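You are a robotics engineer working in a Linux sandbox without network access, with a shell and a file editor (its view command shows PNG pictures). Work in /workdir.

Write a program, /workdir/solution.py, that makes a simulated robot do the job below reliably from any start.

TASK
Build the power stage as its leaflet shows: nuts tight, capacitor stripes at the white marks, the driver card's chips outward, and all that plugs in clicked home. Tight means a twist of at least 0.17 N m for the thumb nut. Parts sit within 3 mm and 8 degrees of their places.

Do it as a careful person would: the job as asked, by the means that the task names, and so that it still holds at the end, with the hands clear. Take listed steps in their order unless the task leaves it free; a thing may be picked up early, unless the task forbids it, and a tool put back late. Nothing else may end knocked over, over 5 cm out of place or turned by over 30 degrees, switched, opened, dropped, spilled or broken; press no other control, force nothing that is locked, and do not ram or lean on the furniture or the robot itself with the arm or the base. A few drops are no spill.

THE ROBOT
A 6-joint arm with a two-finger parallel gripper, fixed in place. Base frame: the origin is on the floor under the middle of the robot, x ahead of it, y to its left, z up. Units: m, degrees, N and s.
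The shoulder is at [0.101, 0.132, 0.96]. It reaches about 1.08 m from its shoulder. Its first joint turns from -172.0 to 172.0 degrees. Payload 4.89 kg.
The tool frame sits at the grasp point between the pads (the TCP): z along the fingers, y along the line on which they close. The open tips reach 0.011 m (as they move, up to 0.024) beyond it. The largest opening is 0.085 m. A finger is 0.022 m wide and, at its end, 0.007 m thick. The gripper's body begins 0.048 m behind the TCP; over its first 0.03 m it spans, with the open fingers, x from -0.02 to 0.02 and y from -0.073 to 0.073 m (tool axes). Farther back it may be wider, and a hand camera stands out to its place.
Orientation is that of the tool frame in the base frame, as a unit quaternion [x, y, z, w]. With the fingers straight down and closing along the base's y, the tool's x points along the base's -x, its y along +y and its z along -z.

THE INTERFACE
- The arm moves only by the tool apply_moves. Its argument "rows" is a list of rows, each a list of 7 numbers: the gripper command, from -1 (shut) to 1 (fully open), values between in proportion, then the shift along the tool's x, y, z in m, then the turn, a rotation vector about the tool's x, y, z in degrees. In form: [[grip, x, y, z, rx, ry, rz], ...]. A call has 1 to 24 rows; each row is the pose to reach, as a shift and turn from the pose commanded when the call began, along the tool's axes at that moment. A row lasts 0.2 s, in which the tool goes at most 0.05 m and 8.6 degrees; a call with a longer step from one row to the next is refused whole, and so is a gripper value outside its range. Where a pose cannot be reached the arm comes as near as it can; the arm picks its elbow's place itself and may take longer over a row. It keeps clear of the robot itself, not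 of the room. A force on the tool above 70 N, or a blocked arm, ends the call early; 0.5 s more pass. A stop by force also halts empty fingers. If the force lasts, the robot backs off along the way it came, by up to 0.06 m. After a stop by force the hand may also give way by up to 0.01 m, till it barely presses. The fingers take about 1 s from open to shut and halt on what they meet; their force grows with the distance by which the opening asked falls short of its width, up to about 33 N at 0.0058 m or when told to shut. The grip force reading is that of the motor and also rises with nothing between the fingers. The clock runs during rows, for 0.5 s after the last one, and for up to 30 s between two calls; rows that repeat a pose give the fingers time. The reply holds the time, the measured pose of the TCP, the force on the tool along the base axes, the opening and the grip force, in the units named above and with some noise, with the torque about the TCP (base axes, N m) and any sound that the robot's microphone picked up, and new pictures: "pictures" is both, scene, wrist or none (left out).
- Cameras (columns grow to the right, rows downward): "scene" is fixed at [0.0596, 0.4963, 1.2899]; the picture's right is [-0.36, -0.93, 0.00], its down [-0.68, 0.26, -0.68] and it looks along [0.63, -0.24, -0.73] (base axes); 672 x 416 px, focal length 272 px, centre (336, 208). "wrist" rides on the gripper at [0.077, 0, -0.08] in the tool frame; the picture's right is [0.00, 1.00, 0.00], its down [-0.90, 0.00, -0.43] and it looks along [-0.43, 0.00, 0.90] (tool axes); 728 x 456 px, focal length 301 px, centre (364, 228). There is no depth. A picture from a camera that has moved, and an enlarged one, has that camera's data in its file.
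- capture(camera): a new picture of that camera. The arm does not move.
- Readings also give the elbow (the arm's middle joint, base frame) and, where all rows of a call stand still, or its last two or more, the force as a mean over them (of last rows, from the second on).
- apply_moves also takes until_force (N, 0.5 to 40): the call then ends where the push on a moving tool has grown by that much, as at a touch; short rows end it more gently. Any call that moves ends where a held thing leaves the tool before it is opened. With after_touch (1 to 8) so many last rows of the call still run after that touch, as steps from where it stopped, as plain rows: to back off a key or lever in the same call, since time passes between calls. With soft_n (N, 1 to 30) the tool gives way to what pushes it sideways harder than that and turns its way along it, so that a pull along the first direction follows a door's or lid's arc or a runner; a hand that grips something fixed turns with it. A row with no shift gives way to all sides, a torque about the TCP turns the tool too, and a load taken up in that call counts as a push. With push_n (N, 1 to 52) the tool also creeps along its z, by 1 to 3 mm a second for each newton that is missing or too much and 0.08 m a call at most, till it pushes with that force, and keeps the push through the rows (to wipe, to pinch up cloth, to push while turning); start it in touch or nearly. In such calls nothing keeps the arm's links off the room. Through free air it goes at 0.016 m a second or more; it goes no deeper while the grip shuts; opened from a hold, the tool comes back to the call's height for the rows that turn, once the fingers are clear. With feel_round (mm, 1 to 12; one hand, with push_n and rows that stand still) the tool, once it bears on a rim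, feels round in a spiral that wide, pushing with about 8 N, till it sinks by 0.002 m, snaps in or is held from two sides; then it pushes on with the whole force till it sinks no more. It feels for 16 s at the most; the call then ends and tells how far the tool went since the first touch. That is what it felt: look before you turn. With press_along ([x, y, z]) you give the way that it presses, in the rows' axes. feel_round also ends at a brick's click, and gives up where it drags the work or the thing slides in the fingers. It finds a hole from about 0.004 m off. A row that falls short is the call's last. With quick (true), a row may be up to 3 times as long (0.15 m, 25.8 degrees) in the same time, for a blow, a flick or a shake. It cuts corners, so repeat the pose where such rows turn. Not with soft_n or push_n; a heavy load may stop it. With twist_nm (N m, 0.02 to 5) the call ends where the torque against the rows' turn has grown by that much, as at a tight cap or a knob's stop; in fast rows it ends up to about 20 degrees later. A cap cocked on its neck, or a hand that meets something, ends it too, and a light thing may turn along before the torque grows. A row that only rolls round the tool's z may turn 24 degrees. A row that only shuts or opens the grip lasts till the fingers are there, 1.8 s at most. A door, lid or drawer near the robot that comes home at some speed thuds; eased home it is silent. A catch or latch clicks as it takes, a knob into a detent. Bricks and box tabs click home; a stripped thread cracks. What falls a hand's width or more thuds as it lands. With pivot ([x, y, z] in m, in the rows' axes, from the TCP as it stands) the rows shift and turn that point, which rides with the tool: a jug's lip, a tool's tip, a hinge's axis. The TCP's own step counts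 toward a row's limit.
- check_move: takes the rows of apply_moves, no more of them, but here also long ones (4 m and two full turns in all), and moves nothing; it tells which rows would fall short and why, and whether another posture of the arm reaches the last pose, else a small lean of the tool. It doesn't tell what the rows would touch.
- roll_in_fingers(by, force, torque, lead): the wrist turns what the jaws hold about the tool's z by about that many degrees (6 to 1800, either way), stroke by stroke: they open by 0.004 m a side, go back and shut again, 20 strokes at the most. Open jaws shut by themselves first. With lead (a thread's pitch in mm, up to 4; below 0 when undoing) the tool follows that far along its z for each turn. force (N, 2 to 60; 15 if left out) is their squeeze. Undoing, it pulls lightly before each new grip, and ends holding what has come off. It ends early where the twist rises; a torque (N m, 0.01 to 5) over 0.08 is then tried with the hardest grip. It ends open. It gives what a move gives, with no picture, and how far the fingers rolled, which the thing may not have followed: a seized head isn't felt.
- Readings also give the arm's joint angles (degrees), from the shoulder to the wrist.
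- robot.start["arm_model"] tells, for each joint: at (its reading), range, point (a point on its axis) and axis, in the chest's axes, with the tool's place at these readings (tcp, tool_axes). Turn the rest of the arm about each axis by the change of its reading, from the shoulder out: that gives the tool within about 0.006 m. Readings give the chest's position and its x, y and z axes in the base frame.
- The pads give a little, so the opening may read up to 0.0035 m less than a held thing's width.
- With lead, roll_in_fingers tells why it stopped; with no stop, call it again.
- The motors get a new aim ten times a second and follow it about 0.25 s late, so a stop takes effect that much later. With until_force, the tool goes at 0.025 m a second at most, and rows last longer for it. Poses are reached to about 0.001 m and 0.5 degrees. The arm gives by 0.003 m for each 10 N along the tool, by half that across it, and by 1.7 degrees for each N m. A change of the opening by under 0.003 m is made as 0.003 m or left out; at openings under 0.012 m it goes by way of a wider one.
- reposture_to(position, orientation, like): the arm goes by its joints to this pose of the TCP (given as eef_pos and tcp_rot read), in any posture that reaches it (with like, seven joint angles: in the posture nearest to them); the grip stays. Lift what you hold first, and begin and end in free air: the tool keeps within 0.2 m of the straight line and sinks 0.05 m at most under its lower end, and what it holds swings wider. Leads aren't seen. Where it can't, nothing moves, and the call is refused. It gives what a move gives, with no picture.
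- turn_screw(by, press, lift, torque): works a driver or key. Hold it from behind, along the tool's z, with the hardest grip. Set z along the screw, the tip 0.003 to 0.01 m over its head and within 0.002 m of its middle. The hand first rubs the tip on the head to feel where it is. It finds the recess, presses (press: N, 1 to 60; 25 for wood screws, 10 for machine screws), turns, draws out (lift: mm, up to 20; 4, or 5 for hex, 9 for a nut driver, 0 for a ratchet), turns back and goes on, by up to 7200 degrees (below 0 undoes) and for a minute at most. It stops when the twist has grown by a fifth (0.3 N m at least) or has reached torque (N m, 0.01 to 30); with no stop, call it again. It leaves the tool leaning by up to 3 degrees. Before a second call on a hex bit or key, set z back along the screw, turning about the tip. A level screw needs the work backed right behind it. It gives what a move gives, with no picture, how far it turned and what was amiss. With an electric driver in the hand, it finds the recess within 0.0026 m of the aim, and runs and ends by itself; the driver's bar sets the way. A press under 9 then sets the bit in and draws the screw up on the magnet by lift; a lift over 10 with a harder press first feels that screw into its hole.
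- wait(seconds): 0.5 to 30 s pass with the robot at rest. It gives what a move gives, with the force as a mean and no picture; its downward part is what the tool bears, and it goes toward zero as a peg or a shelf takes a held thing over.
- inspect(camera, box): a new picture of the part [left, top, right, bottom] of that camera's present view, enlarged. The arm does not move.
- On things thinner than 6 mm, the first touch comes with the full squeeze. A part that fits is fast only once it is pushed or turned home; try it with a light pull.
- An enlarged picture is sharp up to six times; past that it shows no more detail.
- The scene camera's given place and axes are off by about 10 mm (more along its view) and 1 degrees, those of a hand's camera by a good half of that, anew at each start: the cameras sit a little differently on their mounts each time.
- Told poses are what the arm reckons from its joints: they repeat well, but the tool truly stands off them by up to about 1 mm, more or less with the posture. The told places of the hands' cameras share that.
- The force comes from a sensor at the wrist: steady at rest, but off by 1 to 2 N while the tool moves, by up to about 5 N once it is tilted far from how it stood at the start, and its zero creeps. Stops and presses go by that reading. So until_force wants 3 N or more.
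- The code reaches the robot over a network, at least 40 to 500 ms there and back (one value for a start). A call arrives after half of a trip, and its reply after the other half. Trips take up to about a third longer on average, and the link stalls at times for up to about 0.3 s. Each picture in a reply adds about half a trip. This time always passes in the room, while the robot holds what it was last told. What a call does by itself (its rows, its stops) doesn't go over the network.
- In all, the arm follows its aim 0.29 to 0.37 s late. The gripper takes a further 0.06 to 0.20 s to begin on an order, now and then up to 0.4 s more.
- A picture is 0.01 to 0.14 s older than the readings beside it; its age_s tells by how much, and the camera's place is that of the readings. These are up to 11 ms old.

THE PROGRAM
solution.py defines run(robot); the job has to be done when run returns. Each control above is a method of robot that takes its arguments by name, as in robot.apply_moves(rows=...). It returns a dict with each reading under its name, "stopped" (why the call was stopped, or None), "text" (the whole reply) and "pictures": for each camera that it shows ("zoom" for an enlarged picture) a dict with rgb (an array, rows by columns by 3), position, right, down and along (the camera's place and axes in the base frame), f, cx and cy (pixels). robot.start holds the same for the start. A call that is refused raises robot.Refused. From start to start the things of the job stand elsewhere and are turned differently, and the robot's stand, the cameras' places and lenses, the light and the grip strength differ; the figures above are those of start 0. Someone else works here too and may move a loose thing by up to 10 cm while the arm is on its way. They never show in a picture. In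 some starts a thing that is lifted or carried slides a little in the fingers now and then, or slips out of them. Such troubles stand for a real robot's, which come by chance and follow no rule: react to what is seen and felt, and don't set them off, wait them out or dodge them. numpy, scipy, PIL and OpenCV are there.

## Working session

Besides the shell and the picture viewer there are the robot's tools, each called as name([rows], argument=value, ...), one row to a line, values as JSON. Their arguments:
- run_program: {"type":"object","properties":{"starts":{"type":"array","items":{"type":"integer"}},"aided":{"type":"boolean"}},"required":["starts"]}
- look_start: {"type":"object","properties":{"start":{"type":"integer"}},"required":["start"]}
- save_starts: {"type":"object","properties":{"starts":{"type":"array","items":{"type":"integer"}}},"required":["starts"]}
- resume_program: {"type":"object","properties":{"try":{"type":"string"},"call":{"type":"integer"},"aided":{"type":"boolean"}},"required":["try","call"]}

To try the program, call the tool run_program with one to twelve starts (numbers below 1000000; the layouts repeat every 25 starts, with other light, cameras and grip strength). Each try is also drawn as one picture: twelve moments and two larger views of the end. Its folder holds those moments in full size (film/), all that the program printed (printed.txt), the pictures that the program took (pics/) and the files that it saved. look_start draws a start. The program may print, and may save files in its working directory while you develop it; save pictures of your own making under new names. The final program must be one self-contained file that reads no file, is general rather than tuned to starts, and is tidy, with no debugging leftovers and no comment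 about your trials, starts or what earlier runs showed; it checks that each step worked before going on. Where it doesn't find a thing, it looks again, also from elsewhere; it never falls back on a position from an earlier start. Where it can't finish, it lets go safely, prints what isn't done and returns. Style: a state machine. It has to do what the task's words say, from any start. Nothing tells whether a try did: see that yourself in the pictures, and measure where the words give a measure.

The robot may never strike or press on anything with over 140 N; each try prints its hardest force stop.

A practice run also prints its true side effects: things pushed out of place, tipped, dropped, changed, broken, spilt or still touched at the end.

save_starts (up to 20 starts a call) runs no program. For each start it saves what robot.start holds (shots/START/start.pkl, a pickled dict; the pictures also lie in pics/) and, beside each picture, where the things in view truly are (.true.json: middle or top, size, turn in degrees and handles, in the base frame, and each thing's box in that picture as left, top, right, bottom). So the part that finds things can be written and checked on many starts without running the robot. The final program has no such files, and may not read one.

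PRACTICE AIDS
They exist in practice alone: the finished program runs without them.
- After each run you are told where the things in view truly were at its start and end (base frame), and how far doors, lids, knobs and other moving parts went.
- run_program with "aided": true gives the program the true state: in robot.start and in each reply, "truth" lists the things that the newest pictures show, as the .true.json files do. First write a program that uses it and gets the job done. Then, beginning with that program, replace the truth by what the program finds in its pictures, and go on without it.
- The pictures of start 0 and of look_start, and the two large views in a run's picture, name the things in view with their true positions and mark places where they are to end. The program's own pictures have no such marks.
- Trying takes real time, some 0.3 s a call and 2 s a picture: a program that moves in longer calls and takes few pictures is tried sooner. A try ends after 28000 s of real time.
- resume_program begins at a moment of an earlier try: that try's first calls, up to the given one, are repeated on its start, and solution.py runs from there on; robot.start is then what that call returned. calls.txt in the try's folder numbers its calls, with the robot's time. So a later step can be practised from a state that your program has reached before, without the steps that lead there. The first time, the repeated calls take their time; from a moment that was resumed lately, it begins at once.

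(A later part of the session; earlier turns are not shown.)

```bash
cd /workdir && cat src/i_plan.py src/c_models.py
```

```text
# ---------------------------------------------------------------- planning a move

@dataclass(eq=False)
class Hold:
    """Two opposite faces of a part for the pads."""
    axis: np.ndarray  # the line on which the fingers close
    centre: tuple
    width: float
    bites: tuple      # how far the fingertips may reach past the centre, the best first
    cost: float = 0.0


def round_holds(centre, width, bites, cost=0.0):
    return [Hold(rot(Z, turn) @ X, centre, width, bites, cost) for turn in range(0, 180, 10)]


BAR_HOLDS = [hold for x in (-30, 30) for hold in (Hold(X, (x, 0, 12), 24, (6.5, 3)), Hold(X, (x, 0, 16), 24, (2, 0, -2), 12),
                                                  Hold(Y, (x, 0, 12), 14, (6.5, 3), 25))]
BAR_HOLDS += [Hold(Z, (x, 0, 1.5), 3, (2, 0), 30 + abs(x)) for x in (0, -57, 57)]
HOLDS = {
    "plate": [Hold(X, (0, y, 1), 38, (bite,), cost + abs(y)) for y in (0, -12, 12, -24, 24) for bite, cost in ((4, 0), (-0.8, 100))],
    "module": [Hold(X, (0, 0, 15), 33, (8, 4)), Hold(Y, (0, 0, 17), 62, (8, 4), 15)],
    "nut": round_holds((0, 0, 35.5), 24.3, (7, 4, 2)),
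    "red bar": BAR_HOLDS,
    "blue bar": BAR_HOLDS,
    "capacitor": round_holds((0, 0, 36), 35, (8, 4)) + round_holds((0, 0, 22), 35, (8, 4), 12) + [Hold(Z, (0, 0, 25), 50.3, (8, 4), 15)],
    "relay": [Hold(X, (0, 0, 20), 28, (7, 4, 1.5)), Hold(Y, (0, 0, 20), 22, (7, 4, 1.5), 4), Hold(Z, (0, 0, 15), 30, (6, 2), 4)],
    "transformer": [Hold(X, (0, 0, 40), 55.4, (10, 5)), Hold(X, (0, 0, 24), 55.4, (8, 4), 12), Hold(Y, (0, 0, 32), 42, (8, 4), 15),
                    Hold(Z, (0, 0, 27.9), 55.8, (8, 4), 20)],
    "card": [Hold(Y, (0, -1.5, 41), 5, (7, 3)), Hold(X, (0, 0, 38), 60, (6,), 60)],
    "fan": [Hold(Y, (0, 0, 44), 60, (8, 4)), Hold(X, (0, 0, 50), 25, (5,), 5), Hold(Z, (0, 0, 30), 60, (8, 4), 5)],
}


def sits_in(part, seat, far=2.5, turn=5.0):
    gaps = [gap(part.T, pose(seat.place) @ S) for S in equivalents(seat.kind)]
    return part.kind == seat.kind and any(off < far and (angle(part.T[:3, 2], Z) if part.kind == "nut" else by) < turn for off, by in gaps)


@dataclass(eq=False)
class Grip:
    hold: Hold
    T: np.ndarray  # the tool in the part's frame
    cost: float


@lru_cache
def grips_for(kind):
    grips = []
    for hold in HOLDS[kind]:
        first = X if hold.axis[2] else -Z
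        for turn in (-20, -10, 0, 10, 20, 160, 170, 180, 190, 200) if kind == "plate" else range(0, 360, 10):
            along = rot(hold.axis, turn) @ first
            grips += [Grip(hold, pose(hold.centre + (bite - tip_reach(hold.width)) * along, frame(side * hold.axis, along)), hold.cost + 8 * rank)
                      for rank, bite in enumerate(hold.bites) for side in (1, -1)]
    return grips


def slant(T):
    """How far the fingers are from pointing straight down."""
    return float(np.degrees(np.arccos(np.clip(-T[2, 2], -1, 1))))


@dataclass
class Move:
    """Takes a part with a grip, from an opening of the fingers, and brings it to a pose."""
    grip: Grip
    opening: float
    goal: np.ndarray
    seated: bool
    cost: float


class Planner:
    """Finds a move that mounts a part, or else one that sets it down in a handier way.

    It shuns the tool poses that have been tried. A part that is in the fingers already comes with its grip.
    """
    APPROACH, RELEASE = 45.0, 6.0

    def __init__(self, arm, stock, part, seat, tried=(), grip=None, least=0.8):
        self.arm, self.stock, self.part, self.seat, self.tried, self.grip = arm, stock, part, seat, tried, grip
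        self.room, self.same, self.taken, self.least = stock.room(part), equivalents(part.kind), {}, least

    def reachable(self, T):
        return all(self.arm.joints(at) is not None for at in (T, backed(T, self.APPROACH), shifted(T, 30 * Z)))

    def way_in(self, T, opening, least):
        """The hand's clearance on its straight way to the pose."""
        clearance = 10.0
        for back in (0, 10, 25, self.APPROACH):
            clearance = min(clearance, self.room.hand_clearance(backed(T, back), opening))
            if clearance < least:
                break
        return clearance

    def take(self, grip, P):
        """The cost and the opening for taking the part at the pose P with the grip, or None."""
        T, width, best = P @ grip.T, grip.hold.width, None
        if self.grip:
            return 0, width
        if not self.reachable(T):
            return None
        closed = self.room.hand_clearance(T, width)
        own = apply(inv(grip.T), self.part.shape.cloud)
        if closed < self.least or hand_distance(own, width)[2:].min() < 2:
            return None
        for spare, cost in ((14, 0), (8, 10)):
            opening = min(width + spare, OPEN)
            clearance = min(self.way_in(T, opening, self.least), hand_distance(own, opening).min())
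            if clearance >= self.least:
                option = (cost + 8 * max(4 - clearance, 0) + 6 * max(2.5 - closed, 0), opening)
                best = min(best or option, option)
                if clearance > 3:
                    break
        return best

    def hovering(self, grip, goal):
        """The goal, raised as far as the fingertips reach below a thin part."""
        tips = apply(goal @ grip.T, hand_corners(grip.hold.width))[:, 2].min()
        return shifted(goal, max(Body(self.part.shape, goal).bottom + 0.8 - tips, 0) * Z) if self.part.kind == "plate" else goal

    def leave(self, grip, goal):
        """The cost of letting go of the part at the goal, or None."""
        T = goal @ grip.T
        if not self.reachable(T):
            return None
        clearance = self.way_in(T, grip.hold.width + self.RELEASE, 0.4)
        return 6 * max(3 - clearance, 0) if clearance >= 0.4 else None

    def cheapest(self, P, options, seated, handy=lambda goal: True):
        """The best of the options (least cost, grip, possible goals) that brings the part from the pose P to a handy goal."""
        best = None
        for least, grip, goals in sorted(options, key=lambda option: option[0]):
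            if best and least >= best.cost:
                break
            key = (grip, P.tobytes())
            if key not in self.taken:
                self.taken[key] = self.take(grip, P)
            if self.taken[key] is None or (best and least + self.taken[key][0] >= best.cost):
                continue
            for extra, goal in goals(grip):
                cost = least + self.taken[key][0] + extra
                if best and cost >= best.cost:
                    break
                goal = self.hovering(grip, goal)
                leaving = self.leave(grip, goal)
                if leaving is not None and (not best or cost + leaving < best.cost) and handy(goal):
                    best = Move(grip, self.taken[key][1], goal, seated, cost + leaving)
        return best

    def candidates(self, P):
        """The grips that come from above, with what each costs for the part at the pose P."""
        for grip in [self.grip] if self.grip else grips_for(self.part.kind):
            R = P[:3, :3] @ grip.T[:3, :3]
            if self.grip or R[2, 2] < -0.45:
                shunned = sum(gap(P @ grip.T, T)[0] < 12 and gap(P @ grip.T, T)[1] < 20 for T in self.tried)
                yield grip, grip.cost + slant(R) ** 2 / 90 + 60 * abs(R[2, 1]) + 30 * shunned

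    def mounting(self, P, steepest):
        """A move from the pose P to the seat, with the fingers no more than so far from upright there."""
        def goals(grip):
            poses = [pose(self.seat.place) @ S for S in self.same if slant(S @ grip.T) <= steepest and (S @ grip.T)[2, 0] > -0.55]
            return sorted(((self.awkward(goal @ grip.T), goal) for goal in poses), key=lambda pair: pair[0])

        slants = lambda grip: min(slant(S @ grip.T) for S in (self.same[:1] if self.part.kind == "nut" else self.same))
        return self.cheapest(P, [(cost + 0.8 * slants(grip), grip, goals) for grip, cost in self.candidates(P) if slants(grip) <= steepest], True)

    def awkward(self, T):
        """A cost for having the camera on the far side of the hand, or under it."""
        return 3 * (1 + T[:3, 0] @ self.arm.outward(T[:3, 3])) + 45 * (T[2, 0] < -0.55)

    @cached_property
    def spots(self):
        """Free places on the board, with a cost for being cramped, far from the part or from the robot, or used before."""
        grid = np.array([(x, y, 0.0) for x in range(-390, 391, 15) for y in range(-165, 96, 15)])
        things = self.room.points[self.room.points[:, 2] > 0.5]
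        space = cKDTree(things[:, :2]).query(grid[:, :2])[0] - np.linalg.norm(self.part.shape.corners[:, :2], axis=1).max()
        reach = np.linalg.norm((apply(self.arm.station, grid) - self.arm.kinematics.origin)[:, :2], axis=1)
        cost = 0.8 * np.maximum(35 - space, 0) + 0.04 * np.linalg.norm(grid - self.part.centre, axis=1) + 0.2 * np.maximum(reach - 790, 0)
        cost += 40 * sum(np.linalg.norm(grid[:, :2] - T[:2, 3], axis=1) < 45 for T in self.tried)
        spots = []
        for k in np.argsort(cost):
            if space[k] > 6 and ground_level(grid[k]) == 0 and all(np.linalg.norm(grid[k] - spot) > 40 for _, spot in spots):
                spots.append((cost[k], grid[k]))
        return spots[:10]

    def resting(self, grip, down):
        """Poses on the free places with this direction of the part down, each with its cost, the cheapest first."""
        R = frame(grip.hold.axis, -down).T
        corners = self.part.shape.corners @ R.T
        under = np.r_[(R @ self.part.shape.middle)[:2], corners[:, 2].min()]
        poses = [(cost, pose(spot, rot(Z, turn)) @ pose(-under, R)) for cost, spot in self.spots for turn in range(0, 360, 20)]
        return sorted(((cost + self.awkward(goal @ grip.T), goal) for cost, goal in poses), key=lambda pair: pair[0])

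    def setting(self, P, downs, handy=lambda goal: True):
        """A move from the pose P to a free place, with one of the grip's downs(grip) directions down."""
        options = []
        for grip, cost in self.candidates(P):
            for down in downs(grip):
                lean = angle(grip.T[:3, 2], down)
                if lean < 76 and abs(down @ grip.hold.axis) < 0.1 and (lean < 35 or grip.T[:3, 0] @ down < 0):
                    options.append((cost + lean ** 2 / 160, grip, lambda grip, down=down: self.resting(grip, down)))
        return self.cheapest(P, options, False, handy)

    def forward(self, P):
        """A move from the pose P that mounts the part or stands it upright, or None."""
        stands = self.part.kind not in ("nut", "card")
        upright = np.unique(-SAME[self.part.kind][:, :, 2].round(), axis=0)
        move = None
        if self.seat and (self.grip or not stands or min(angle(P[:3, :3] @ down, -Z) for down in upright) < 35):
            move = self.mounting(P, 31 if stands else 61)
        return move or (self.setting(P, lambda grip: upright) if stands else None)

    def plan(self):
        """The move to make, or None. Without a seat, the part is only to be put out of the way."""
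        ahead, verdicts = Planner(self.arm, self.stock, self.part, self.seat, least=2.5), {}

        def handy(goal):
            if not 0.3 < -goal[:3, 2] @ self.arm.outward(goal[:3, 3]) < 0.9:
                return False
            if self.seat and len(verdicts) < 25 and goal.tobytes() not in verdicts:
                verdicts[goal.tobytes()] = ahead.forward(goal) is not None
            return verdicts.get(goal.tobytes(), True)

        sideways = lambda grip: [s * side for s in (1, -1) for side in ([X, Y] if grip.hold.axis[2] else [np.cross(grip.hold.axis, Z)])]
        return self.forward(self.part.T) or self.setting(self.part.T, sideways, handy)


# ---------------------------------------------------------------- the kit
# The station frame has its origin on the kitting board under the middle of the chassis,
# x along the chassis from the fan to the transformer, y toward the leaflet and z up.
# Each part's frame has its origin in the middle of its underside.

BOARD_HEIGHT = 750.0
TABLE_TOP, TABLE_EDGE, BASE_TOP, SINK_TOP, PCB_TOP, STUD_TOP = -10.0, -250.0, 6.0, 46.0, 18.0, 66.0
PEGS = [(x, -150) for x in (-170, -120, -70, -20)]
STUDS = [(x, y) for x in (-105, -45) for y in (-40, 40)]
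RINGS = [(72, y) for y in (48, 0, -48)]


def socket(at, inner, walls, top, colour):
    (x, y), (a, b), (c, d), zs = at, inner, walls, (PCB_TOP, top)
    return [box((x + s * a, x + s * (a + c)), (y - b - d, y + b + d), zs, colour, 0.6) for s in (-1, 1)] + \
           [box((x - a - 1, x + a + 1), (y + s * b, y + s * (b + d)), zs, colour, 0.6) for s in (-1, 1)]


def chassis_shape():
    solids = [box(190, 82, (0, BASE_TOP - 0.4), "metal"), box((-145, -5), 56, (5, SINK_TOP), "metal"),
              box((2.3, 186), 78, (16, PCB_TOP), "green")]
    solids += [lathe([(2.45, SINK_TOP), (2.45, STUD_TOP - 1.5), (1.5, STUD_TOP)], "metal", at, 12) for at in STUDS]
    for y, colour in ((12, "red"), (-12, "blue")):
        solids += [lathe([(7.6, PCB_TOP), (7.6, 74.2), (6.7, 75.2)], colour, (15, y), 6),
                   lathe([(2.4, 75), (2.4, 85), (1.2, 87)], "brass", (15, y), 12)]
    solids += [box((94.1, 101.7), (y - 7.5, y + 7.5), (PCB_TOP, PCB_TOP + 0.7), "white") for _, y in RINGS]
    solids += socket((143, -10), (14.4, 11.4), (3.4, 3.4), 26.3, "white")
    solids += socket((143, -58), (30.5, 1.4), (4.4, 4.4), 28.3, "white")
    for s in (-1, 1):
        solids += [box((143 + s * 28.7, 143 + s * 31.5), (19.5, 72.5), (PCB_TOP, 25), "black", 0.6),
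                   box((-181, -149), (s * 30.8, s * 33.7), (5, 38), "metal", 0.6)]
        for t in (-1, 1):
            solids += [box((143 + s * 14.3, 143 + s * 29), (46 + t * 23.7, 46 + t * 26.5), (PCB_TOP, 25), "black", 0.6),
                       box((-165 + t * 13.3, -165 + t * 16), (s * 23, s * 31), (5, 38), "metal", 0.6)]
    rims = [row for at in RINGS for radius in (18, 20.8) for row in circle((*at, 26), radius, 36)]
    return Shape(solids, rims, 3.0)


def bench_shape():
    solids = [box(430, (-200, 130), (TABLE_TOP, 0), "board"), box(750, (TABLE_EDGE, 450), (-40, TABLE_TOP), "table"),
              box((-60, 60), (104, 122), (0, 0.3), "other"), box((275, 345), (58, 72), (0, 10), "black")]
    solids += [lathe([(2.2, 0), (2.2, 12.5)], "metal", at, 8) for at in PEGS]
    solids += [box((x - 3.5, x + 3.5), (y - 9.5, y + 9.5), (0, 6), "black") for x in (70, 160) for y in (-125, -170)]
    solids += [box((x - 11, x + 11), (y - 3, y + 3), (0, 7.8), "black") for x in (-344, -272) for y in (12, 68)]
    return Shape(solids)


def plate_shape():
    return Shape([box(19, 50, (0, 2), "pink")], circle((0, 40, 2), 3.1) + circle((0, -40, 2), 3.1))


def module_shape():
    solids = [box(17, 47, (0, 5), "metal"), box(16.5, 31, (5, 24), "white", 1.2)]
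    for y in (-12, 12):
        solids += [box(8, (y - 6.8, y + 6.8), (24, 27.2), "metal", 0.7),
                   lathe([(2.35, 27), (2.35, 36.2), (1.2, 38.2)], "brass", (0, y), 12)]
    return Shape(solids, circle((0, 40, 5), 3.1) + circle((0, -40, 5), 3.1))


def nut_shape():
    return Shape([lathe([(5.4, 0), (5.4, 30)], "brass"), lathe([(5.05, 40.9), (5.05, 41.2)], "brass"),
                  lathe([(11, 30), (11.85, 30.8), (11.85, 40.2), (11, 41)], "black")], step=1.5)


def bar_shape(colour):
    return Shape([box(71, 7, (0, 3), "copper")] + [box((x - 12, x + 12), 7, (3, 20.2), colour, 2) for x in (-30, 30)],
                 sum((circle((x, 0, 3), 3.1) for x in (-60, 0, 60)), []))


def capacitor_shape():
    return Shape([lathe([(16.3, 0), (17.5, 1.2), (17.5, 48.8), (16.3, 50)], "navy"), lathe([(13.55, 49.9), (13.55, 50.2)], "metal"),
                  box((17, 17.7), 4.2, (1.7, 49.5), "white"), box((8.3, 17.3), 4.15, (50, 50.55), "white")])


def relay_shape():
    corners = [(i * (14 - c), j * (11 - c), z) for c, z in ((1.2, 0), (0, 1.2), (0, 30)) for i in (-1, 1) for j in (-1, 1)]
    return Shape([Solid(corners, "orange"), box(10.5, 7.2, (30, 30.35), "orange")], step=1.5)


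def transformer_shape():
    return Shape([box(28, 23, (0, 7), "black"), box(27.7, 10, (7, 55.8), "black", 1), box(18.3, 21, (16.7, 46.3), "yellow", 5)])


def card_shape():
    solids = [box(30, 1, (0, 52), "green")] + [box(xs, (-1, -4), (33, 45.5), "black", 0.7) for xs in ((-26, 0), (8, 24))]
    solids += [box((x - 6.1, x + 6.1), (-1, -4), (15.4, 28.2), colour, 0.8) for x, colour in ((-19, "yellow"), (0, "red"), (19, "yellow"))]
    return Shape(solids)


def fan_shape():
    faces = [pose((0, 0, 30), rot(Y, turn)) for turn in (90, -90)]
    hubs = [lathe([(7, 12.4), (7, 12.6)], "white").moved(T) for T in faces]
    rims = [np.r_[apply(T, row[:3]), (row[3:].reshape(3, 3) @ T[:3, :3].T).ravel()] for T in faces for row in circle((0, 0, 12.5), 27.2, 40)]
    return Shape([box(12.5, 30, (0, 60), "black"), *hubs], rims)


@dataclass
class Kind:
    shape: Shape
    mark: tuple             # colours by which it is spotted, and the width of that patch
    lookalikes: np.ndarray  # turns about its middle after which it looks much the same


def turns(*pairs):
    """All products of turns about the given axes by the given angles."""
    products = [np.eye(3)]
    for axis, angles in pairs:
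        products = [R @ rot(axis, a) for R in products for a in angles]
    return np.array(products)


HALVES, QUARTERS = (0, 180), (0, 90, 180, 270)
KINDS = {
    "transformer": Kind(transformer_shape(), (["yellow"], 30), turns((Y, QUARTERS))),
    "card": Kind(card_shape(), (["green"], 25), turns((Y, QUARTERS), (Z, HALVES))),
    "capacitor": Kind(capacitor_shape(), (["navy"], 35), turns((X, HALVES), (Z, range(0, 360, 30)))),
    "module": Kind(module_shape(), (["white"], 35), turns((Y, QUARTERS))),
    "plate": Kind(plate_shape(), (["pink"], 38), turns((Y, HALVES))),
    "red bar": Kind(bar_shape("red"), (["red"], 18), turns((X, QUARTERS))),
    "blue bar": Kind(bar_shape("blue"), (["blue"], 18), turns((X, QUARTERS))),
    "fan": Kind(fan_shape(), (["black"], 40), turns((Y, (0, 90)))),
    "relay": Kind(relay_shape(), (["orange"], 28), turns((Z, (0, 90)), (X, (0, 90)), (Y, (0, 90)))),
    "nut": Kind(nut_shape(), (["black", "brass"], 22), turns((X, HALVES))),
}
CHASSIS, BENCH = Body(chassis_shape(), np.eye(4)), Body(bench_shape(), np.eye(4))

# The turns about its middle after which a part does its duty just as well.
SAME = {kind: turns((Z, HALVES)) for kind in KINDS} | {
    "plate": turns((Z, HALVES), (Y, HALVES)), "fan": turns((Z, HALVES), (X, QUARTERS)),
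    "nut": turns((Z, range(0, 360, 15))), "capacitor": turns(), "card": turns()}


@lru_cache
def equivalents(kind):
    middle = KINDS[kind].shape.middle
    return [pose(middle, R) @ pose(-middle) for R in SAME[kind]]


class Part(Body):
    """A part of the kit, with the measures of its last fit."""

    def __init__(self, kind, T):
        super().__init__(KINDS[kind].shape, T)
        self.kind = kind
        self.edges = self.colour = self.area = self.score = 0.0
        self.sunk = False

    @property
    def plain(self):
        """Whether the pictures leave no doubt that it is there."""
        return self.edges > 0.45 and self.colour > 0.5 and self.area > 0.4 * self.shape.least_area and not self.sunk


@dataclass(eq=False)
class Seat:
    kind: str
    place: tuple
    lead: float         # how far above its place the part meets what guides it
    rest: float = 1.5   # how far above its place a light push leaves it
    clicks: bool = True
    part: Part = None
    steps: int = 0


SEATS = [*(Seat("plate", (x, 0, SINK_TOP), 19, 0.5, False) for x in (-105, -45)),
         *(Seat("module", (x, 0, SINK_TOP + 2), 18, 0, False) for x in (-105, -45)),
         *(Seat("nut", (x, y, SINK_TOP + 7), 13, 5, False) for x, y in STUDS),
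         Seat("red bar", (-45, 12, 75.2), 12), Seat("blue bar", (-45, -12, 75.2), 12),
         *(Seat("capacitor", (x, y, PCB_TOP), 8) for x, y in RINGS),
         Seat("relay", (143, -10, PCB_TOP), 8.3), Seat("transformer", (143, 46, PCB_TOP), 7),
         Seat("card", (143, -58, PCB_TOP), 10.3), Seat("fan", (-165, 0, BASE_TOP), 32, 0, False)]
```

```bash
cd /workdir && cat src/e_find.py src/f_hand.py
```

```text
# ---------------------------------------------------------------- fitting by colour

SHADES = 44


def shade_cells(rgb):
    """Index into a table over all colours, with finer steps in the dark."""
    cell = (np.clip(rgb / 256, 0, 0.999) ** 0.75 * SHADES).astype(int)
    return (cell[..., 0] * SHADES + cell[..., 1]) * SHADES + cell[..., 2]


def colour_table(light):
    """How likely each cell is for each colour, under a light that scales red, green and blue."""
    rng, table, count = np.random.default_rng(0), [], 20000
    shade, tint = rng.normal(size=(count, 1)), np.exp(rng.normal(0, 0.015, (count, 3)))
    glare, wash = rng.exponential(1, (count, 1)), rng.random((count, 1))
    for *rgb, spread, sheen in COLOURS.values():
        drawn = np.hypot(rgb * tint * np.maximum(1 + spread * shade, 0.1), sheen * glare) * light
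        top = drawn.max(1, keepdims=True)
        drawn += (top - drawn) * np.clip((top - 163) / 320, 0, 1) * wash
        drawn = np.minimum(drawn, 203 + 52 * np.tanh(np.maximum(drawn - 203, 0) / 52))
        counts = np.bincount(shade_cells(drawn), minlength=SHADES ** 3).astype(np.float32) / count
        table.append(ndimage.gaussian_filter(counts.reshape((SHADES,) * 3), 0.7).ravel())
    table[COLOUR_INDEX["other"]] = np.mean(table[1:], axis=0)
    return np.column_stack(table) + 1e-7


def lighting(rgb, expected):
    """The light in a picture, judged by the known surfaces in it."""
    ratios = [rgb[expected == COLOUR_INDEX["board"]] / (150, 143, 120), rgb[expected == COLOUR_INDEX["table"]] / (77, 105, 138)]
    if sum(map(len, ratios)) < 1500:
        ratios.append(rgb[expected == COLOUR_INDEX["metal"]] / (170, 171, 170))
    ratios = np.vstack(ratios) + 0.01
    level = ratios.mean(1)
    plain = np.abs(np.log(ratios / level[:, None])).max(1) < 0.15
    if plain.sum() < 200:
        return np.ones(3)
    return np.median(ratios[plain] / level[plain, None], axis=0) * np.percentile(level[plain], 60)


class Evidence:
    """For each pixel of a view, how much better each colour explains it than the known bodies do."""

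    def __init__(self, view, known):
        self.view = view
        self.depth, expected = view.render(known)
        if view.likelihood is None:
            rgb = cv2.resize(view.rgb, expected.shape[::-1], interpolation=cv2.INTER_AREA)
            view.likelihood = colour_table(lighting(rgb, expected))[shade_cells(rgb)]
        prior = cv2.blur(np.eye(len(COLOURS), dtype=np.float32)[expected], (3, 3)) + 0.01
        self.gain = np.clip(np.log(view.likelihood / (prior * view.likelihood).sum(2, keepdims=True)), -3, 3)

    def weigh(self, shape, R, p, count, focus):
        """The evidence for the shape at each of the poses R, p, and the area on which it rests (mm2 at the focus)."""
        view = self.view
        points, _, colours, _ = shape.skin
        toward = np.einsum("nji,nj->ni", R, view.eye - p) - shape.middle
        area = shape.exposure[(toward @ DIRECTIONS.T).argmax(1), :count] * max(len(points) / count, 1)
        turn = (view.T[:3, :3].T @ R).astype(np.float32)
        seen = (turn @ points[:count].T) + ((p - view.eye) @ view.T[:3, :3]).astype(np.float32)[:, :, None]
        depth = np.maximum(seen[:, 2], 20)
        rows, columns = self.depth.shape
        column, row = [(seen[:, k] / depth * (view.f / 2) + np.float32(view.principal[k] / 2 + 0.25)).astype(np.int32) for k in (0, 1)]
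        inside = (column > 0) & (column < columns) & (row > 0) & (row < rows)
        pixel = (row * columns + column) * inside
        area *= inside * (depth < self.depth.ravel()[pixel] + 6) * (np.float32(view.project(focus)[1]) / depth) ** 2
        return (area * self.gain.ravel()[pixel * len(COLOURS) + colours[:count]]).sum(1), area.sum(1)

    def blobs(self, colours, width):
        """Pixels at the middles of patches of these colours, about so many mm wide, the plainest first."""
        strength = np.maximum(self.gain[..., [COLOUR_INDEX[c] for c in colours]].max(2), 0) * (self.depth > 150)
        size = width * self.view.f / 2 / np.median(self.depth)
        strength = cv2.GaussianBlur(strength, (0, 0), size / 3) - 0.8 * cv2.blur(strength, (int(5 * size),) * 2)
        rows, columns = np.nonzero((strength == ndimage.maximum_filter(strength, int(size) + 2)) & (strength > 0.5))
        return [(strength[r, c], np.array([2 * c + 0.5, 2 * r + 0.5])) for r, c in zip(rows, columns)]


def ground_level(points, wider=0.0):
    """The height of the table, the board or the chassis under the points, with each step taken so much wider."""
    x, y = points[..., 0], points[..., 1]
    level = np.where((np.abs(x) < 430 + wider) & (np.abs(y + 35) < 165 + wider), 0, TABLE_TOP)
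    level = np.where((np.abs(x) < 190 + wider) & (np.abs(y) < 82 + wider), np.where(x > 2 - wider, PCB_TOP, BASE_TOP), level)
    return np.where((np.abs(x + 75) < 70 + wider) & (np.abs(y) < 56 + wider), SINK_TOP, level)


def clearance(shape, R, p, wider=0.0):
    """How far the shape floats over the ground at each of the poses."""
    points = shape.corners[::1 + len(shape.corners) // 40] @ R.transpose(0, 2, 1) + p[:, None]
    return (points[..., 2] - ground_level(points, wider)).min(1)


SIDES = np.array([rot(X, a) for a in QUARTERS] + [rot(Y, a) for a in (90, -90)])


def label_contrast(T, views):
    """How much paler the middle of a relay's top is than its border; None where no view shows that end."""
    facing = [unit(view.eye - apply(T, 30 * Z)) @ T[:3, 2] for view in views]
    if max(facing) < 0.22:
        return None
    view, along = views[int(np.argmax(facing))], np.linspace(-1, 1, 11)
    inner, outer = [[(9 * a, s * y, 30) for a in along for s in (-1, 1)] + [(s * x, 5.6 * a, 30) for a in along for s in (-1, 1)]
                    for x, y in ((9, 5.6), (11.8, 8.6))]
    shades = cv2.remap(view.features, view.project(apply(T, [inner, outer]))[0].astype(np.float32), None, cv2.INTER_LINEAR)
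    return float(np.median((shades[0] - shades[1]) @ (1, -1, 0)))


class Search:
    """Fits one kind of part to the evidence of a few views."""

    def __init__(self, kind, evidence):
        self.kind, self.shape, self.evidence = kind, KINDS[kind].shape, evidence
        self.views, self.depths = [e.view for e in evidence], [e.depth for e in evidence]
        self.rng = np.random.default_rng(0)

    def merit(self, R, p, focus, count=2000):
        evidence, area = np.sum([e.weigh(self.shape, R, p, count, focus) for e in self.evidence], axis=0)
        lift = clearance(self.shape, R, p)
        return evidence - area * np.minimum(0.03 * np.maximum(lift - 9, 0) + 0.1 * np.maximum(-lift - 2, 0), 0.8), area

    def seeds(self):
        """Places worth a search, each with the view that shows it, the likeliest first."""
        found, seeds = [], []
        for e in self.evidence:
            for strength, pixel in e.blobs(*KINDS[self.kind].mark):
                behind = e.view.eye + e.view.rays(pixel) * lookup(e.depth, pixel)
                place = e.view.on_level(pixel, np.clip(behind[2], TABLE_TOP, 80) + 15)
                astray = not (-500 < place[0] < 560 and -225 < place[1] < 160)
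                found.append((strength * (0.2 if astray else 1) + 0.002 * min(e.view.margin(place), 100), place, e.view))
        for _, place, view in sorted(found, key=lambda f: -f[0]):
            if within_bench(place) and all(np.linalg.norm(place - other) > 18 for other, _ in seeds):
                seeds.append((place, view))
        return seeds

    def climb(self, R, centre, focus, schedule, level=False):
        """Improves the best of the poses by ever smaller random steps, or only by slides if level; the best comes first."""
        middle, rng = self.shape.middle, self.rng
        for keep, children, step, count in schedule:
            R, centre = np.repeat(R[:keep], children, 0), np.repeat(centre[:keep], children, 0)
            size = step * rng.random((len(R), 1)) * (np.arange(len(R))[:, None] % children > 0)
            turn, shift = rng.normal(size=(2, len(R), 3)) * size * (rng.random((2, len(R), 3)) < 0.6)
            if level:
                R = Rotation.from_rotvec(turn * Z * 1.5 / self.shape.radius).as_matrix() @ R
            else:
                R = R @ Rotation.from_rotvec(turn * 1.5 / np.maximum(self.shape.levers, 12)).as_matrix()
            centre = centre + shift * (1, 1, not level)
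            merit = self.merit(R, centre - R @ middle, focus, count)[0].reshape(-1, children)
            best = (merit.argmax(1) + np.arange(len(merit)) * children)[np.argsort(-merit.max(1))]
            R, centre = R[best], centre[best]
        return R, centre

    def parts(self, R, centre):
        return [Part(self.kind, pose(c - r @ self.shape.middle, r)) for r, c in zip(R, centre)]

    def scatter(self, R, place):
        """Centres that put the turned shape on the ground where the first view shows the place; the best comes first."""
        rng, shape = self.rng, self.shape
        marked = shape.skin[0][np.isin(shape.skin[2], [COLOUR_INDEX[c] for c in KINDS[self.kind].mark[0]])]
        anchor = 0.7 * marked[rng.integers(0, len(marked), len(R))] + 0.3 * marked.mean(0)
        p = place + rng.normal(0, 3, (len(R), 3)) - np.einsum("nij,nj->ni", R, anchor)
        ray = unit(place - self.views[0].eye)
        p -= np.clip(clearance(shape, R, p), -45, 45)[:, None] * ray / ray[2]
        p[:, 2] -= clearance(shape, R, p)
        order = np.argsort(-self.merit(R, p, place, 160)[0])
        return R[order], (p + R @ shape.middle)[order]

    def rough(self, place):
        """Parts near the place that suit the colours, lying on each of their sides or askew, the best first."""
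        def spin(count, lean):
            angles = np.column_stack([self.rng.uniform(0, 7, count), self.rng.normal(0, lean, count), self.rng.uniform(0, 7, count)])
            return Rotation.from_euler("ZXZ", angles).as_matrix()

        found = [self.climb(*self.scatter(spin(400, 0) @ side, place), place, [(8, 10, 6, 160)] * 2 + [(3, 16, 4, 300)] * 2, True)
                 for side in SIDES]
        askew = self.scatter(spin(1000, 0.25) @ SIDES[self.rng.integers(0, 6, 1000)], place)
        askew = self.climb(*askew, place, [(24, 10, 6, 160)] * 3 + [(8, 16, 4, 300)] * 2)
        R, centre = (np.concatenate([best[k][:1] for best in found] + [askew[k][:2]]) for k in (0, 1))
        return self.parts(*self.climb(R, centre, place, [(8, 16, 3, 300)] * 2 + [(6, 16, 2, 600)] * 2))

    def grain(self, part):
        return max(view.grain(part.centre) for view in self.views)

    def refine(self, part, reaches=(2.5, 2, 1.5, 1.5, 1, 1, 0.7, 0.5)):
        fit_edges(part, self.views, self.depths, np.maximum(reaches, 0.75 * self.grain(part)))
        return self.rate(part)

    def rate(self, part):
        """Notes on the part the share of its edges that are met and how well its colours agree."""
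        grain = self.grain(part)
        part.edges = fit_edges(Body(self.shape, part.T), self.views, self.depths, (max(0.7, 1.1 * grain),))
        merit, area = self.merit(part.T[None, :3, :3], part.T[None, :3, 3], part.centre)
        part.area, part.colour = area[0], merit[0] / max(area[0], 1)
        length = sum(len(Outline(e.view, part, e.depth).rows) for e in self.evidence) * self.shape.step
        part.sunk = clearance(self.shape, part.T[None, :3, :3], part.T[None, :3, 3], -8)[0] < -3 - 5 * grain
        part.score = merit[0] + (part.edges - 0.4) * 24 * length - 3 * area[0] * part.sunk
        return part

    def best_of(self, parts, *reaches):
        return max((self.refine(part, *reaches) for part in parts), key=lambda part: part.score)

    def polish(self, part):
        """The best fit among the part's pose and those that could be mistaken for it."""
        R, centre = part.T[:3, :3] @ KINDS[self.kind].lookalikes, part.centre
        rivals = self.parts(*self.climb(R, np.tile(centre, (len(R), 1)), centre, [(len(R), 16, 2, 600)] * 3))
        part = self.best_of([part, *rivals])
        if part.edges < 0.85:
            tipped = [part.T[:3, :3] @ rot(axis, a) for axis in (X, Y, Z) for a in (-20, 20)]
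            part = self.best_of([part] + self.parts(tipped, [part.centre] * len(tipped)))
        part.T = max((part.T @ S for S in equivalents(self.kind)), key=lambda T: round(T[2, 2], 3))
        return self.label_up(part) if self.kind == "relay" else part

    def label_up(self, relay):
        """The relay turned so that its top is the end that bears the label."""
        poses = [relay.T @ pose(15 * Z, rot(Y, quarter)) @ pose(-15 * Z) for quarter in QUARTERS]
        contrasts = [label_contrast(T, self.views) for T in poses]
        plainest = int(np.argmax([contrast or 0 for contrast in contrasts]))
        if (contrasts[plainest] or 0) > 0.08:
            return self.refine(Part("relay", poses[plainest]))
        return relay if contrasts[0] is None else self.refine(Part("relay", poses[2]))

    def find(self, place):
        """The part near the place, or None."""
        parts = self.rough(place)
        if self.merit(parts[0].T[None, :3, :3], parts[0].T[None, :3, 3], place)[0][0] <= 0:
            return None
        part = self.best_of(parts, (3, 3, 2, 1.5, 1, 1))
        if part.edges < 0.25 or part.colour < 0.1:
            return None
        part = self.polish(part)
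        return part if part.plain and within_bench(part.centre) else None


def within_bench(place):
    return abs(place[0]) < 680 and TABLE_EDGE + 6 < place[1] < (150 if abs(place[0]) < 240 else 300)


class Stock:
    """The parts that lie loose and those that are mounted, as the pictures last showed them."""

    def __init__(self, loose=(), mounted=()):
        self.loose, self.mounted, self.doubted = list(loose), list(mounted), []

    def bodies(self, without=None):
        return [body for body in (BENCH, CHASSIS, *self.mounted, *self.loose) if body is not without]

    def room(self, without=None):
        return Room(self.bodies(without))

    def missing(self, kind):
        return sum(seat.kind == kind for seat in SEATS) - sum(part.kind == kind for part in self.loose + self.mounted)

    def doubts(self, part):
        """How often a close look has failed to show such a part there."""
        return sum(other.kind == part.kind and np.linalg.norm(other.centre - part.centre) < 25 for other in self.doubted)

    def search(self, kind, views, without=None):
        return Search(kind, [Evidence(view, self.bodies(without)) for view in views])

    def confirm(self, part, views):
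        """Fits a loose part anew where the views show it, and strikes it off if it is no longer there."""
        views = [view for view in views if view.frames(part)]
        if not views:
            return
        fresh = self.search(part.kind, views, part).refine(Part(part.kind, part.T), (3, 3, 2, 1.5, 1, 1, 0.7, 0.5))
        if not fresh.plain and fresh.area > 0.5 * len(views) * part.shape.least_area:
            self.loose.remove(part)
        elif fresh.plain and (len(views) > 1 or np.linalg.norm(fresh.centre - part.centre) > 3):
            part.T = fresh.T

    def seek(self, kind, views):
        """Looks for those parts of a kind that are not accounted for."""
        search, failures = self.search(kind, views), 0
        for place, view in search.seeds():
            if any(part.distance(place[None])[0] < 4 for part in self.loose if part.kind == kind):
                continue
            showing = sorted(search.evidence, key=lambda e: (e.view is not view, -e.view.margin(place)))
            part = Search(kind, showing[:1] + [e for e in showing[1:3] if e.view.margin(place) > -10]).find(place)
            if part and self.doubts(part) < 2 and all(other.distance(part.centre[None])[0] > 1 for other in self.loose + self.mounted):
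                self.loose.append(part)
                search = self.search(kind, views)
            else:
                failures += 1
            if self.missing(kind) <= 0 or failures > 7:
                return

    def update(self, views, fresh=None):
        for part in [part for part in self.loose if part is not fresh]:
            self.confirm(part, views)
        for kind in KINDS:
            if self.missing(kind) > 0:
                self.seek(kind, views)


# ---------------------------------------------------------------- the hand and its room

OPEN = 85.2


def tip_reach(opening):
    """How far the fingertips reach beyond the TCP."""
    return float(np.sqrt(57 ** 2 - (opening / 2 - 6.5) ** 2) - 33)


@lru_cache(512)
def hand_boxes(opening):
    """Low and high corners of boxes round the hand's +y half: pad, finger, five links, palm, body, camera, plug, wrist."""
    tip, y = tip_reach(opening), opening / 2
    crank = np.radians(32.5) - np.arcsin((y - 6.5) / 57)
    joints = np.linspace((y + 25.6, tip - 51), (30.6 + 31.7 * np.cos(crank), -83.5 + 31.7 * np.sin(crank)), 5)
    links = [[(-13, y, back), (13, max(wide, y + 25.6) + 8.5, front)] for wide, back, front in
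             ((joints[1, 0], joints[1, 1], tip - 44), (joints[2, 0], joints[2, 1], joints[1, 1]), (joints[4, 0], -96, joints[2, 1]))]
    links.append([(-13, y, tip - 44), (13, y + 30, tip - 40)])
    return np.array([[(-11, y, tip - 39), (11, y + 7, tip)], [(-8, y, tip - 39), (8, y + 13, tip - 5)],
                     [(-20, y, -48), (20, y + 14, tip - 38)], *links, [(-20, -1, -78), (20, 42, -48)],
                     [(-38, -1, -150), (38, 46, -78)], [(20, -1, -128), (102, 30, -76)], [(-57, -1, -124), (-30, 18, -84)],
                     [(-45, -1, -285), (45, 44, -150)]])


@lru_cache(512)
def hand_corners(opening):
    shares = np.array([(i, j, k) for i in (0, 1) for j in (0, 1) for k in (0, 0.5, 1)])
    half = np.vstack([low + shares * (high - low) for low, high in hand_boxes(opening)])
    return np.vstack([half, half * (1, -1, 1)])


@lru_cache(128)
def fingers_shape(opening):
    return Shape([box((low[0] - 1, high[0] + 1), (side * low[1], side * (high[1] + 2)), (low[2], high[2]), "black")
                  for low, high in hand_boxes(opening)[:8] for side in (-1, 1)])


def hand_distance(points, opening):
    """The least distance of points in the tool frame from each box of the hand."""
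    points = np.column_stack([points[:, 0], np.abs(points[:, 1]), points[:, 2]])
    boxes = hand_boxes(opening)[:, :, None]
    outside = np.maximum(np.maximum(boxes[:, 0] - points, points - boxes[:, 1]), 0)
    return np.sqrt(np.einsum("bpk,bpk->bp", outside, outside).min(1, initial=1e6))


def skyline(points):
    """The height to stay above: the ground, the leaflet, and the strips beside and behind the board where cloths lie."""
    x, y = points[..., 0], points[..., 1]
    leaflet = np.where((np.abs(x) < 255) & (y > 143), np.minimum(2.2 * (y - 143), 340), TABLE_TOP)
    cloths = np.where(y > 200, np.where(x < 0, 110, 40), np.where(x < -512, 45, TABLE_TOP))
    return np.maximum(ground_level(points), np.maximum(leaflet, cloths))


class Room:
    """The things that the hand, and what it carries, must keep clear of."""

    def __init__(self, bodies):
        points = np.vstack([apply(body.T, body.shape.cloud) for body in bodies])
        self.points = points[points[:, 2] > ground_level(points) + 0.5]
        rim = [(x, y, 0) for x in range(-430, 431, 4) for y in (-200, 130)] + [(x, y, 0) for x in (-430, 430) for y in range(-200, 131, 4)]
        edges = CHASSIS.shape.edges[0][:, :3]
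        self.points = np.vstack([self.points, rim, edges[edges[:, 2] > 1]])

    def near(self, corners, margin):
        return self.points[((self.points > corners.min(0) - margin) & (self.points < corners.max(0) + margin)).all(1)]

    def hand_clearance(self, T, opening, most=10):
        corners = apply(T, hand_corners(opening))
        above = (corners[:, 2] - skyline(corners)).min()
        if above <= 0:
            return above
        low = corners[corners[:, 2] < 180]
        points = self.near(low, most + 30) if len(low) else self.points[:0]
        return min(above, most, hand_distance(apply(inv(T), points), opening).min())

    def body_clearance(self, body, most=10, standing=False):
        corners = apply(body.T, body.shape.corners)
        points = self.near(corners, most)
        above = most if standing else (corners[:, 2] - skyline(corners)).min()
        return min(above, body.distance(points).min(initial=most))
```

```bash
cd /workdir && cat src/g_arm.py src/h_eyes.py src/a_geom.py
```

```text
# ---------------------------------------------------------------- the arm

class Trouble(Exception):
    """A step did not work."""


def line(A, B, step=45.0):
    """Poses on the straight way from A to B, without A."""
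    far, turn = gap(A, B)
    count = int(np.ceil(max(far / step, turn / 7.5, 1e-6)))
    return [blend(A, B, (k + 1) / count) for k in range(count)]


def backed(T, by):
    """The tool pose so far back along its fingers."""
    return shifted(T, -by * T[:3, 2])


class Arm:
    """The robot, driven in the station frame."""

    def __init__(self, robot):
        self.robot, self.reply, self.kinematics = robot, robot.start, Kinematics(robot.start)
        self.station, self.mount = np.eye(4), np.eye(4)
        self.camera = inv(self.tool) @ View(robot.start["pictures"]["wrist"]).told
        self.asked, self.load, self.clicked = OPEN, None, False

    @property
    def tool(self):
        told = pose(np.array(self.reply["eef_pos"]) * 1000, Rotation.from_quat(self.reply["tcp_rot"]).as_matrix())
        return inv(self.station) @ told

    @property
    def opening(self):
        return float(np.clip(round(self.reply["grip_width"] * 1000), 0, OPEN))

    @property
    def force(self):
        return self.station[:3, :3].T @ self.reply["contact_force"]

    def outward(self, place):
        """The level direction from the robot to the place."""
        return unit((place - apply(inv(self.station), self.kinematics.origin)) * (1, 1, 0))

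    def joints(self, T, spare=1.0):
        """The joint angles for a tool pose; None where the arm would be at its limits or the wrist among things."""
        solved = self.kinematics.solve(self.station @ T)
        if solved is None:
            return None
        q, wrist = solved[0], apply(inv(self.station), solved[1][1:]) + (0, 55, -55)
        margins = np.array([3, 3, 14, 3, 3, 5]) * spare
        limits = self.kinematics.limits
        if (q < limits[:, 0] + margins).any() or (q > limits[:, 1] - margins).any() or abs(q[4] - 90) > 72 - 6 * spare:
            return None
        return q if (wrist[:, 2] > skyline(wrist)).all() else None

    def note(self, reply):
        """Takes in a reply. Load is the width of what the fingers should be holding."""
        self.reply = reply
        self.clicked |= any(sound in str(reply.get("heard")) for sound in ("snap", "click"))
        if self.load and self.opening < max(self.load - 5, self.load / 2):
            self.load = None
            raise Trouble("the part slipped in the fingers")

    def run(self, poses, **options):
        """Goes through the poses; returns why the robot stopped early, or None."""
        start, grip = self.tool, float(np.clip(2 * self.asked / OPEN - 1, -1, 1))
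        for first in range(0, len(poses), 24):
            steps = [inv(start) @ T for T in poses[first:first + 24]]
            rows = [[grip, *(step[:3, 3] / 1000).tolist(), *rotvec(step[:3, :3]).tolist()] for step in steps]
            self.note(self.robot.apply_moves(rows=rows, **options))
            if self.reply["stopped"]:
                return self.reply["stopped"]
            start = start @ steps[-1]
            if not options and gap(self.tool, start)[0] > 25:
                return "it fell short"
        return None

    def follow(self, poses):
        stopped = self.run(poses)
        if stopped:
            raise Trouble(f"the arm was stopped: {stopped}")

    def move(self, T, step=20.0):
        self.follow(line(self.tool, T, step))

    def settle(self, T, tries=3):
        """Comes down onto the pose, again if need be, so that the joints lag as they will in a descent from there."""
        for _ in range(tries):
            above = shifted(T, 6 * Z)
            self.follow(line(self.tool, above, 12) + [above, shifted(T, 3 * Z), T, T])
            far, turn = gap(self.tool, T)
            if far < 0.3 and turn < 0.3:
                break

    def feel(self, T, force, step=4.0):
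        """Moves toward the pose until the push has grown by the force; tells whether something was met."""
        return bool(self.run(line(self.tool, T, step), until_force=force))

    def push(self, force):
        """Presses straight down with the force, and eases off again."""
        T = shifted(self.tool, -(0.55 * force + 6) * Z)
        if not self.feel(T, force, 1.5):
            self.move(shifted(self.tool, (self.tool[2, 3] - T[2, 3]) * Z))

    def work_in(self, force):
        """Pushes straight down, feeling round for the way in."""
        self.run([self.tool] * 2, push_n=force, feel_round=3, press_along=(-self.tool[2, :3]).tolist())

    def grip(self, opening):
        self.asked, self.load = opening, None
        self.run([self.tool] * 3)

    def leg(self, A, B, curved):
        """Poses from A to B, turning by the joints and on a straight line unless curved; None if out of reach."""
        ends = [self.kinematics.solve(self.station @ T) for T in (A, B)]
        if None in ends:
            return None
        first, last = ends[0][0], ends[1][0]
        count = int(max(gap(A, B)[0] / 45, gap(A, B)[1] / 8)) + 1
        while True:
            shares = np.arange(1, count + 1) / count
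            poses = [inv(self.station) @ self.kinematics.forward(first + (last - first) * s) for s in shares]
            if not curved:
                poses = [pose(A[:3, 3] + (B[:3, 3] - A[:3, 3]) * s, T[:3, :3]) for s, T in zip(shares, poses)]
            far, turn = np.max([gap(*pair) for pair in zip([A] + poses, poses)], axis=0)
            if far < 47 and turn < 8.2:
                return poses if all(self.joints(T, 0.3) is not None for T in poses) else None
            count = int(count * max(far / 46, turn / 8.1)) + 1

    def raised(self, T, height):
        """The pose lifted to the height, and drawn in toward the robot as far as its reach demands."""
        lifted = shifted(T, Z * max(height - T[2, 3], 0))
        for inward in range(0, 121, 15):
            drawn = shifted(lifted, -inward * self.outward(T[:3, 3]))
            if self.joints(drawn, 0.6) is not None:
                return drawn
        return lifted

    def route(self, goal, room, held=None):
        """The lowest clear way to the goal: up, across and down. Held is a body in the tool frame."""
        def clear(T):
            return room.hand_clearance(T, self.opening, 20) >= 20 and \
                (held is None or room.body_clearance(Body(held.shape, T @ held.T), 27) >= 27)

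        start = self.tool
        for height in (0, 70, 100, 130, 160, 200, 250, 320):
            A, B = self.raised(start, height), self.raised(goal, height)
            for curved in (False, True) if clear(B) else ():
                across = self.leg(A, B, curved)
                if across and (clear(A) or height > 150) and all(map(clear, across[::-1])):
                    up = line(start, A, 35) + [A] if gap(start, A)[0] > 0.1 else []
                    return up + across + [B] + (line(B, goal, 30) if gap(B, goal)[0] > 0.1 else [])
        raise Trouble("no clear way for the arm")

    def travel(self, goal, room, held=None):
        self.follow(self.route(goal, room, held))

    def aim(self, target, toward, slant, distance, row):
        """The tool pose from which the target shows in that row of the picture, seen looking in a level direction."""
        along = toward * np.sin(np.radians(slant)) - Z * np.cos(np.radians(slant))
        view = pose(target - distance * along, frame(toward + Z * np.tan(np.radians(slant)), along))
        return view @ pose(R=rot(X, -np.degrees(np.arctan((228 - row) / 301)))) @ inv(self.camera @ self.mount)

    def picture(self, zoom, row, column=364):
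        half = np.array([364, 228]) / zoom
        corners = np.round([column - half[0], row - half[1], column + half[0], row + half[1]]).astype(int)
        view = View(self.robot.inspect(camera="wrist", box=corners.tolist())["pictures"]["zoom"])
        view.T = inv(self.station) @ view.told @ self.mount
        view.hand = [Body(fingers_shape(self.opening), self.tool)]
        return view


# ---------------------------------------------------------------- finding the chassis

PCB_MIDDLE = np.array([94.0, 0, PCB_TOP])


def green_patches(view, level, purity):
    """Rectangles (middle, heading of the long side) of green that could be the circuit board, the likeliest first."""
    red, green, blue = cv2.split(cv2.blur(view.rgb.astype(np.float32), (2, 2)))
    mask = ((green > red + purity * (0.3 * red + 5)) & (green > blue + purity * (0.12 * blue + 3))).astype(np.uint8)
    size = max(3, int(view.f / 50))
    count, labels, stats, _ = cv2.connectedComponentsWithStats(cv2.morphologyEx(mask, cv2.MORPH_CLOSE, np.ones((size, size))))
    found = []
    for label in np.flatnonzero(stats[1:, cv2.CC_STAT_AREA] > 60) + 1:
        points = view.on_level(np.argwhere(labels == label)[:, ::-1], level)
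        middle, sides, turn = cv2.minAreaRect(points[:, :2].astype(np.float32))
        misfit = np.abs(np.log((np.sort(sides) + 1) / (156, 184))).sum()
        if misfit < 1.2 and 400 < np.hypot(*middle) < 1200:
            found.append((misfit, np.array([*middle, level]), turn + 90 * (sides[0] < sides[1])))
    return [patch[1:] for patch in sorted(found, key=lambda patch: patch[0])]


def likely_boards(view):
    return [patch for purity in (1, 0.4) for patch in green_patches(view, BOARD_HEIGHT + PCB_TOP, purity)[:2]]


def station_at(middle, turn):
    return pose(middle, rot(Z, turn)) @ pose(-PCB_MIDDLE)


def chassis_in(view, guess=None):
    """The chassis' pose in the base frame as one view shows it, or None. The view is left standing in the station frame."""
    view.T, view.hand = view.told, []
    guesses = [] if guess is None else [guess]
    for middle, turn in likely_boards(view):
        guesses += [station_at(middle, turn + quarter) for quarter in (0, 180, 90, 270)]
    best = (0.55, None)
    for shift in ((0, 0, 0), (12, 0, 0), (-12, 0, 0), (0, 12, 0), (0, -12, 0)):
        for T in guesses:
            body = Body(CHASSIS.shape, T @ pose(shift))
            if fit_edges(body, [view], reaches=(12, 10, 8, 6, 6, 4, 3, 2, 2)) > 0.5:
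                fit_edges(body, [view])
                met = fit_edges(Body(body.shape, body.T), [view], reaches=(1.4 * view.grain(body.centre),))
                best = max(best, (met, body.T), key=lambda pair: pair[0])
            if best[0] > 0.68:
                break
        if best[1] is not None:
            view.T = inv(best[1]) @ view.told
            return best[1]
    return None
from dataclasses import dataclass, replace
from enum import Enum, auto
from functools import cached_property, lru_cache

import numpy as np
import cv2
from scipy import ndimage, optimize
from scipy.spatial import ConvexHull, cKDTree
from scipy.spatial.transform import Rotation

# Lengths are in mm and angles in degrees throughout; the robot's metres are converted at the interface.
X, Y, Z = np.eye(3)


# ---------------------------------------------------------------- poses

def unit(v):
    v = np.asarray(v, float)
    return v / np.maximum(np.linalg.norm(v, axis=-1, keepdims=True), 1e-12)


def rot(axis, degrees):
    return Rotation.from_rotvec(unit(axis) * degrees, degrees=True).as_matrix()


def rotvec(R):
    return Rotation.from_matrix(R).as_rotvec(degrees=True)


def pose(p=(0, 0, 0), R=np.eye(3)):
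    T = np.eye(4)
    T[:3, :3], T[:3, 3] = R, p
    return T


def twist(x):
    """The pose for a shift x[:3] and a rotation vector x[3:]."""
    return pose(x[:3], Rotation.from_rotvec(x[3:], degrees=True).as_matrix())


def inv(T):
    return pose(-T[:3, :3].T @ T[:3, 3], T[:3, :3].T)


def apply(T, points):
    return np.asarray(points, float) @ T[:3, :3].T + T[:3, 3]


def shifted(T, by):
    return pose(T[:3, 3] + by, T[:3, :3])


def frame(y, z):
    """The rotation with this z axis and its y axis as near as may be to y."""
    z = unit(z)
    x = unit(np.cross(y, z))
    return np.column_stack([x, np.cross(z, x), z])


def angle(a, b):
    return float(np.degrees(np.arccos(np.clip(unit(a) @ unit(b), -1, 1))))


def gap(A, B):
    """Distance and turn between two poses."""
    return np.linalg.norm(A[:3, 3] - B[:3, 3]), np.linalg.norm(rotvec(A[:3, :3].T @ B[:3, :3]))


def heading(v):
    return float(np.degrees(np.arctan2(v[1], v[0])))


def wrap(a):
    return (a + 180) % 360 - 180


def blend(A, B, share):
    turn = rotvec(A[:3, :3].T @ B[:3, :3])
    return pose(A[:3, 3] + share * (B[:3, 3] - A[:3, 3]), A[:3, :3] @ twist(np.r_[0, 0, 0, turn * share])[:3, :3])


# ---------------------------------------------------------------- kinematics

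class Kinematics:
    """Closed-form kinematics of the six-joint arm in its elbow-up, wrist-down posture (base frame)."""

    def __init__(self, start):
        model = start["arm_model"]
        points = np.array(model["point"]) * 1000
        side = np.array(model["axis"][1])
        flat = lambda v: np.linalg.norm(v - (v @ side) * side)
        self.origin = points[0] + np.array(start["chest position"]) * 1000
        self.upper, self.fore = flat(points[3] - points[1]), flat(points[4] - points[3])
        self.offset = (points[6] - points[0]) @ side
        self.link = np.linalg.norm(points[6] - points[5] - ((points[6] - points[5]) @ model["axis"][6]) * np.array(model["axis"][6]))
        self.hand = (np.array(model["tcp"]) * 1000 - points[5]) @ model["axis"][6]
        self.limits = np.delete(np.array(model["range"]), 2, axis=0)

    def orientation(self, q):
        return rot(Z, q[0]) @ rot(Y, q[1] + q[2] - q[3]) @ rot(X, 90 - q[4]) @ rot(Y, 180) @ rot(Z, q[5])

    def forward(self, q):
        R, plane = self.orientation(q), rot(Z, q[0])
        lean = [rot(Y, a) for a in (q[1], q[1] + q[2], q[1] + q[2] - q[3])]
        wrist = self.upper * lean[0][:, 2] + self.fore * lean[1][:, 2] + self.link * lean[2][:, 0] + self.offset * Y
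        return pose(self.origin + plane @ wrist + self.hand * R[:, 2], R)

    def solve(self, T):
        """Joint angles and the places of shoulder, elbow and wrist joints, or None out of reach."""
        tool = T[:3, 2]
        wrist = T[:3, 3] - self.hand * tool - self.origin
        radius = np.hypot(wrist[0], wrist[1])
        if radius < self.offset + 100:
            return None
        pan = np.arctan2(wrist[1], wrist[0]) - np.arcsin(self.offset / radius)
        out, side = np.array([np.cos(pan), np.sin(pan), 0]), np.array([-np.sin(pan), np.cos(pan), 0])
        link = unit((tool @ out) * Z - tool[2] * out)
        bend = wrist - self.link * link
        r, h = bend @ out, bend[2]
        cosine = (r * r + h * h - self.upper ** 2 - self.fore ** 2) / (2 * self.upper * self.fore)
        if abs(cosine) >= 1:
            return None
        elbow = np.arccos(cosine)
        lift = np.arctan2(r, h) - np.arctan2(self.fore * np.sin(elbow), self.upper + self.fore * cosine)
        pitch = np.arctan2(-link[2], link @ out)
        across = np.array([link[1] * tool[2] - link[2] * tool[1], link[2] * tool[0] - link[0] * tool[2],
                           link[0] * tool[1] - link[1] * tool[0]])
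        roll = np.arctan2(T[:3, 0] @ across, -(T[:3, 0] @ link))
        q = np.degrees([pan, lift, elbow, lift + elbow - pitch, np.arccos(np.clip(tool @ side, -1, 1)), roll])
        knee = self.upper * (np.sin(lift) * out + np.cos(lift) * Z)
        return q, self.origin + np.array([knee, bend - self.offset * side, bend, wrist])
```

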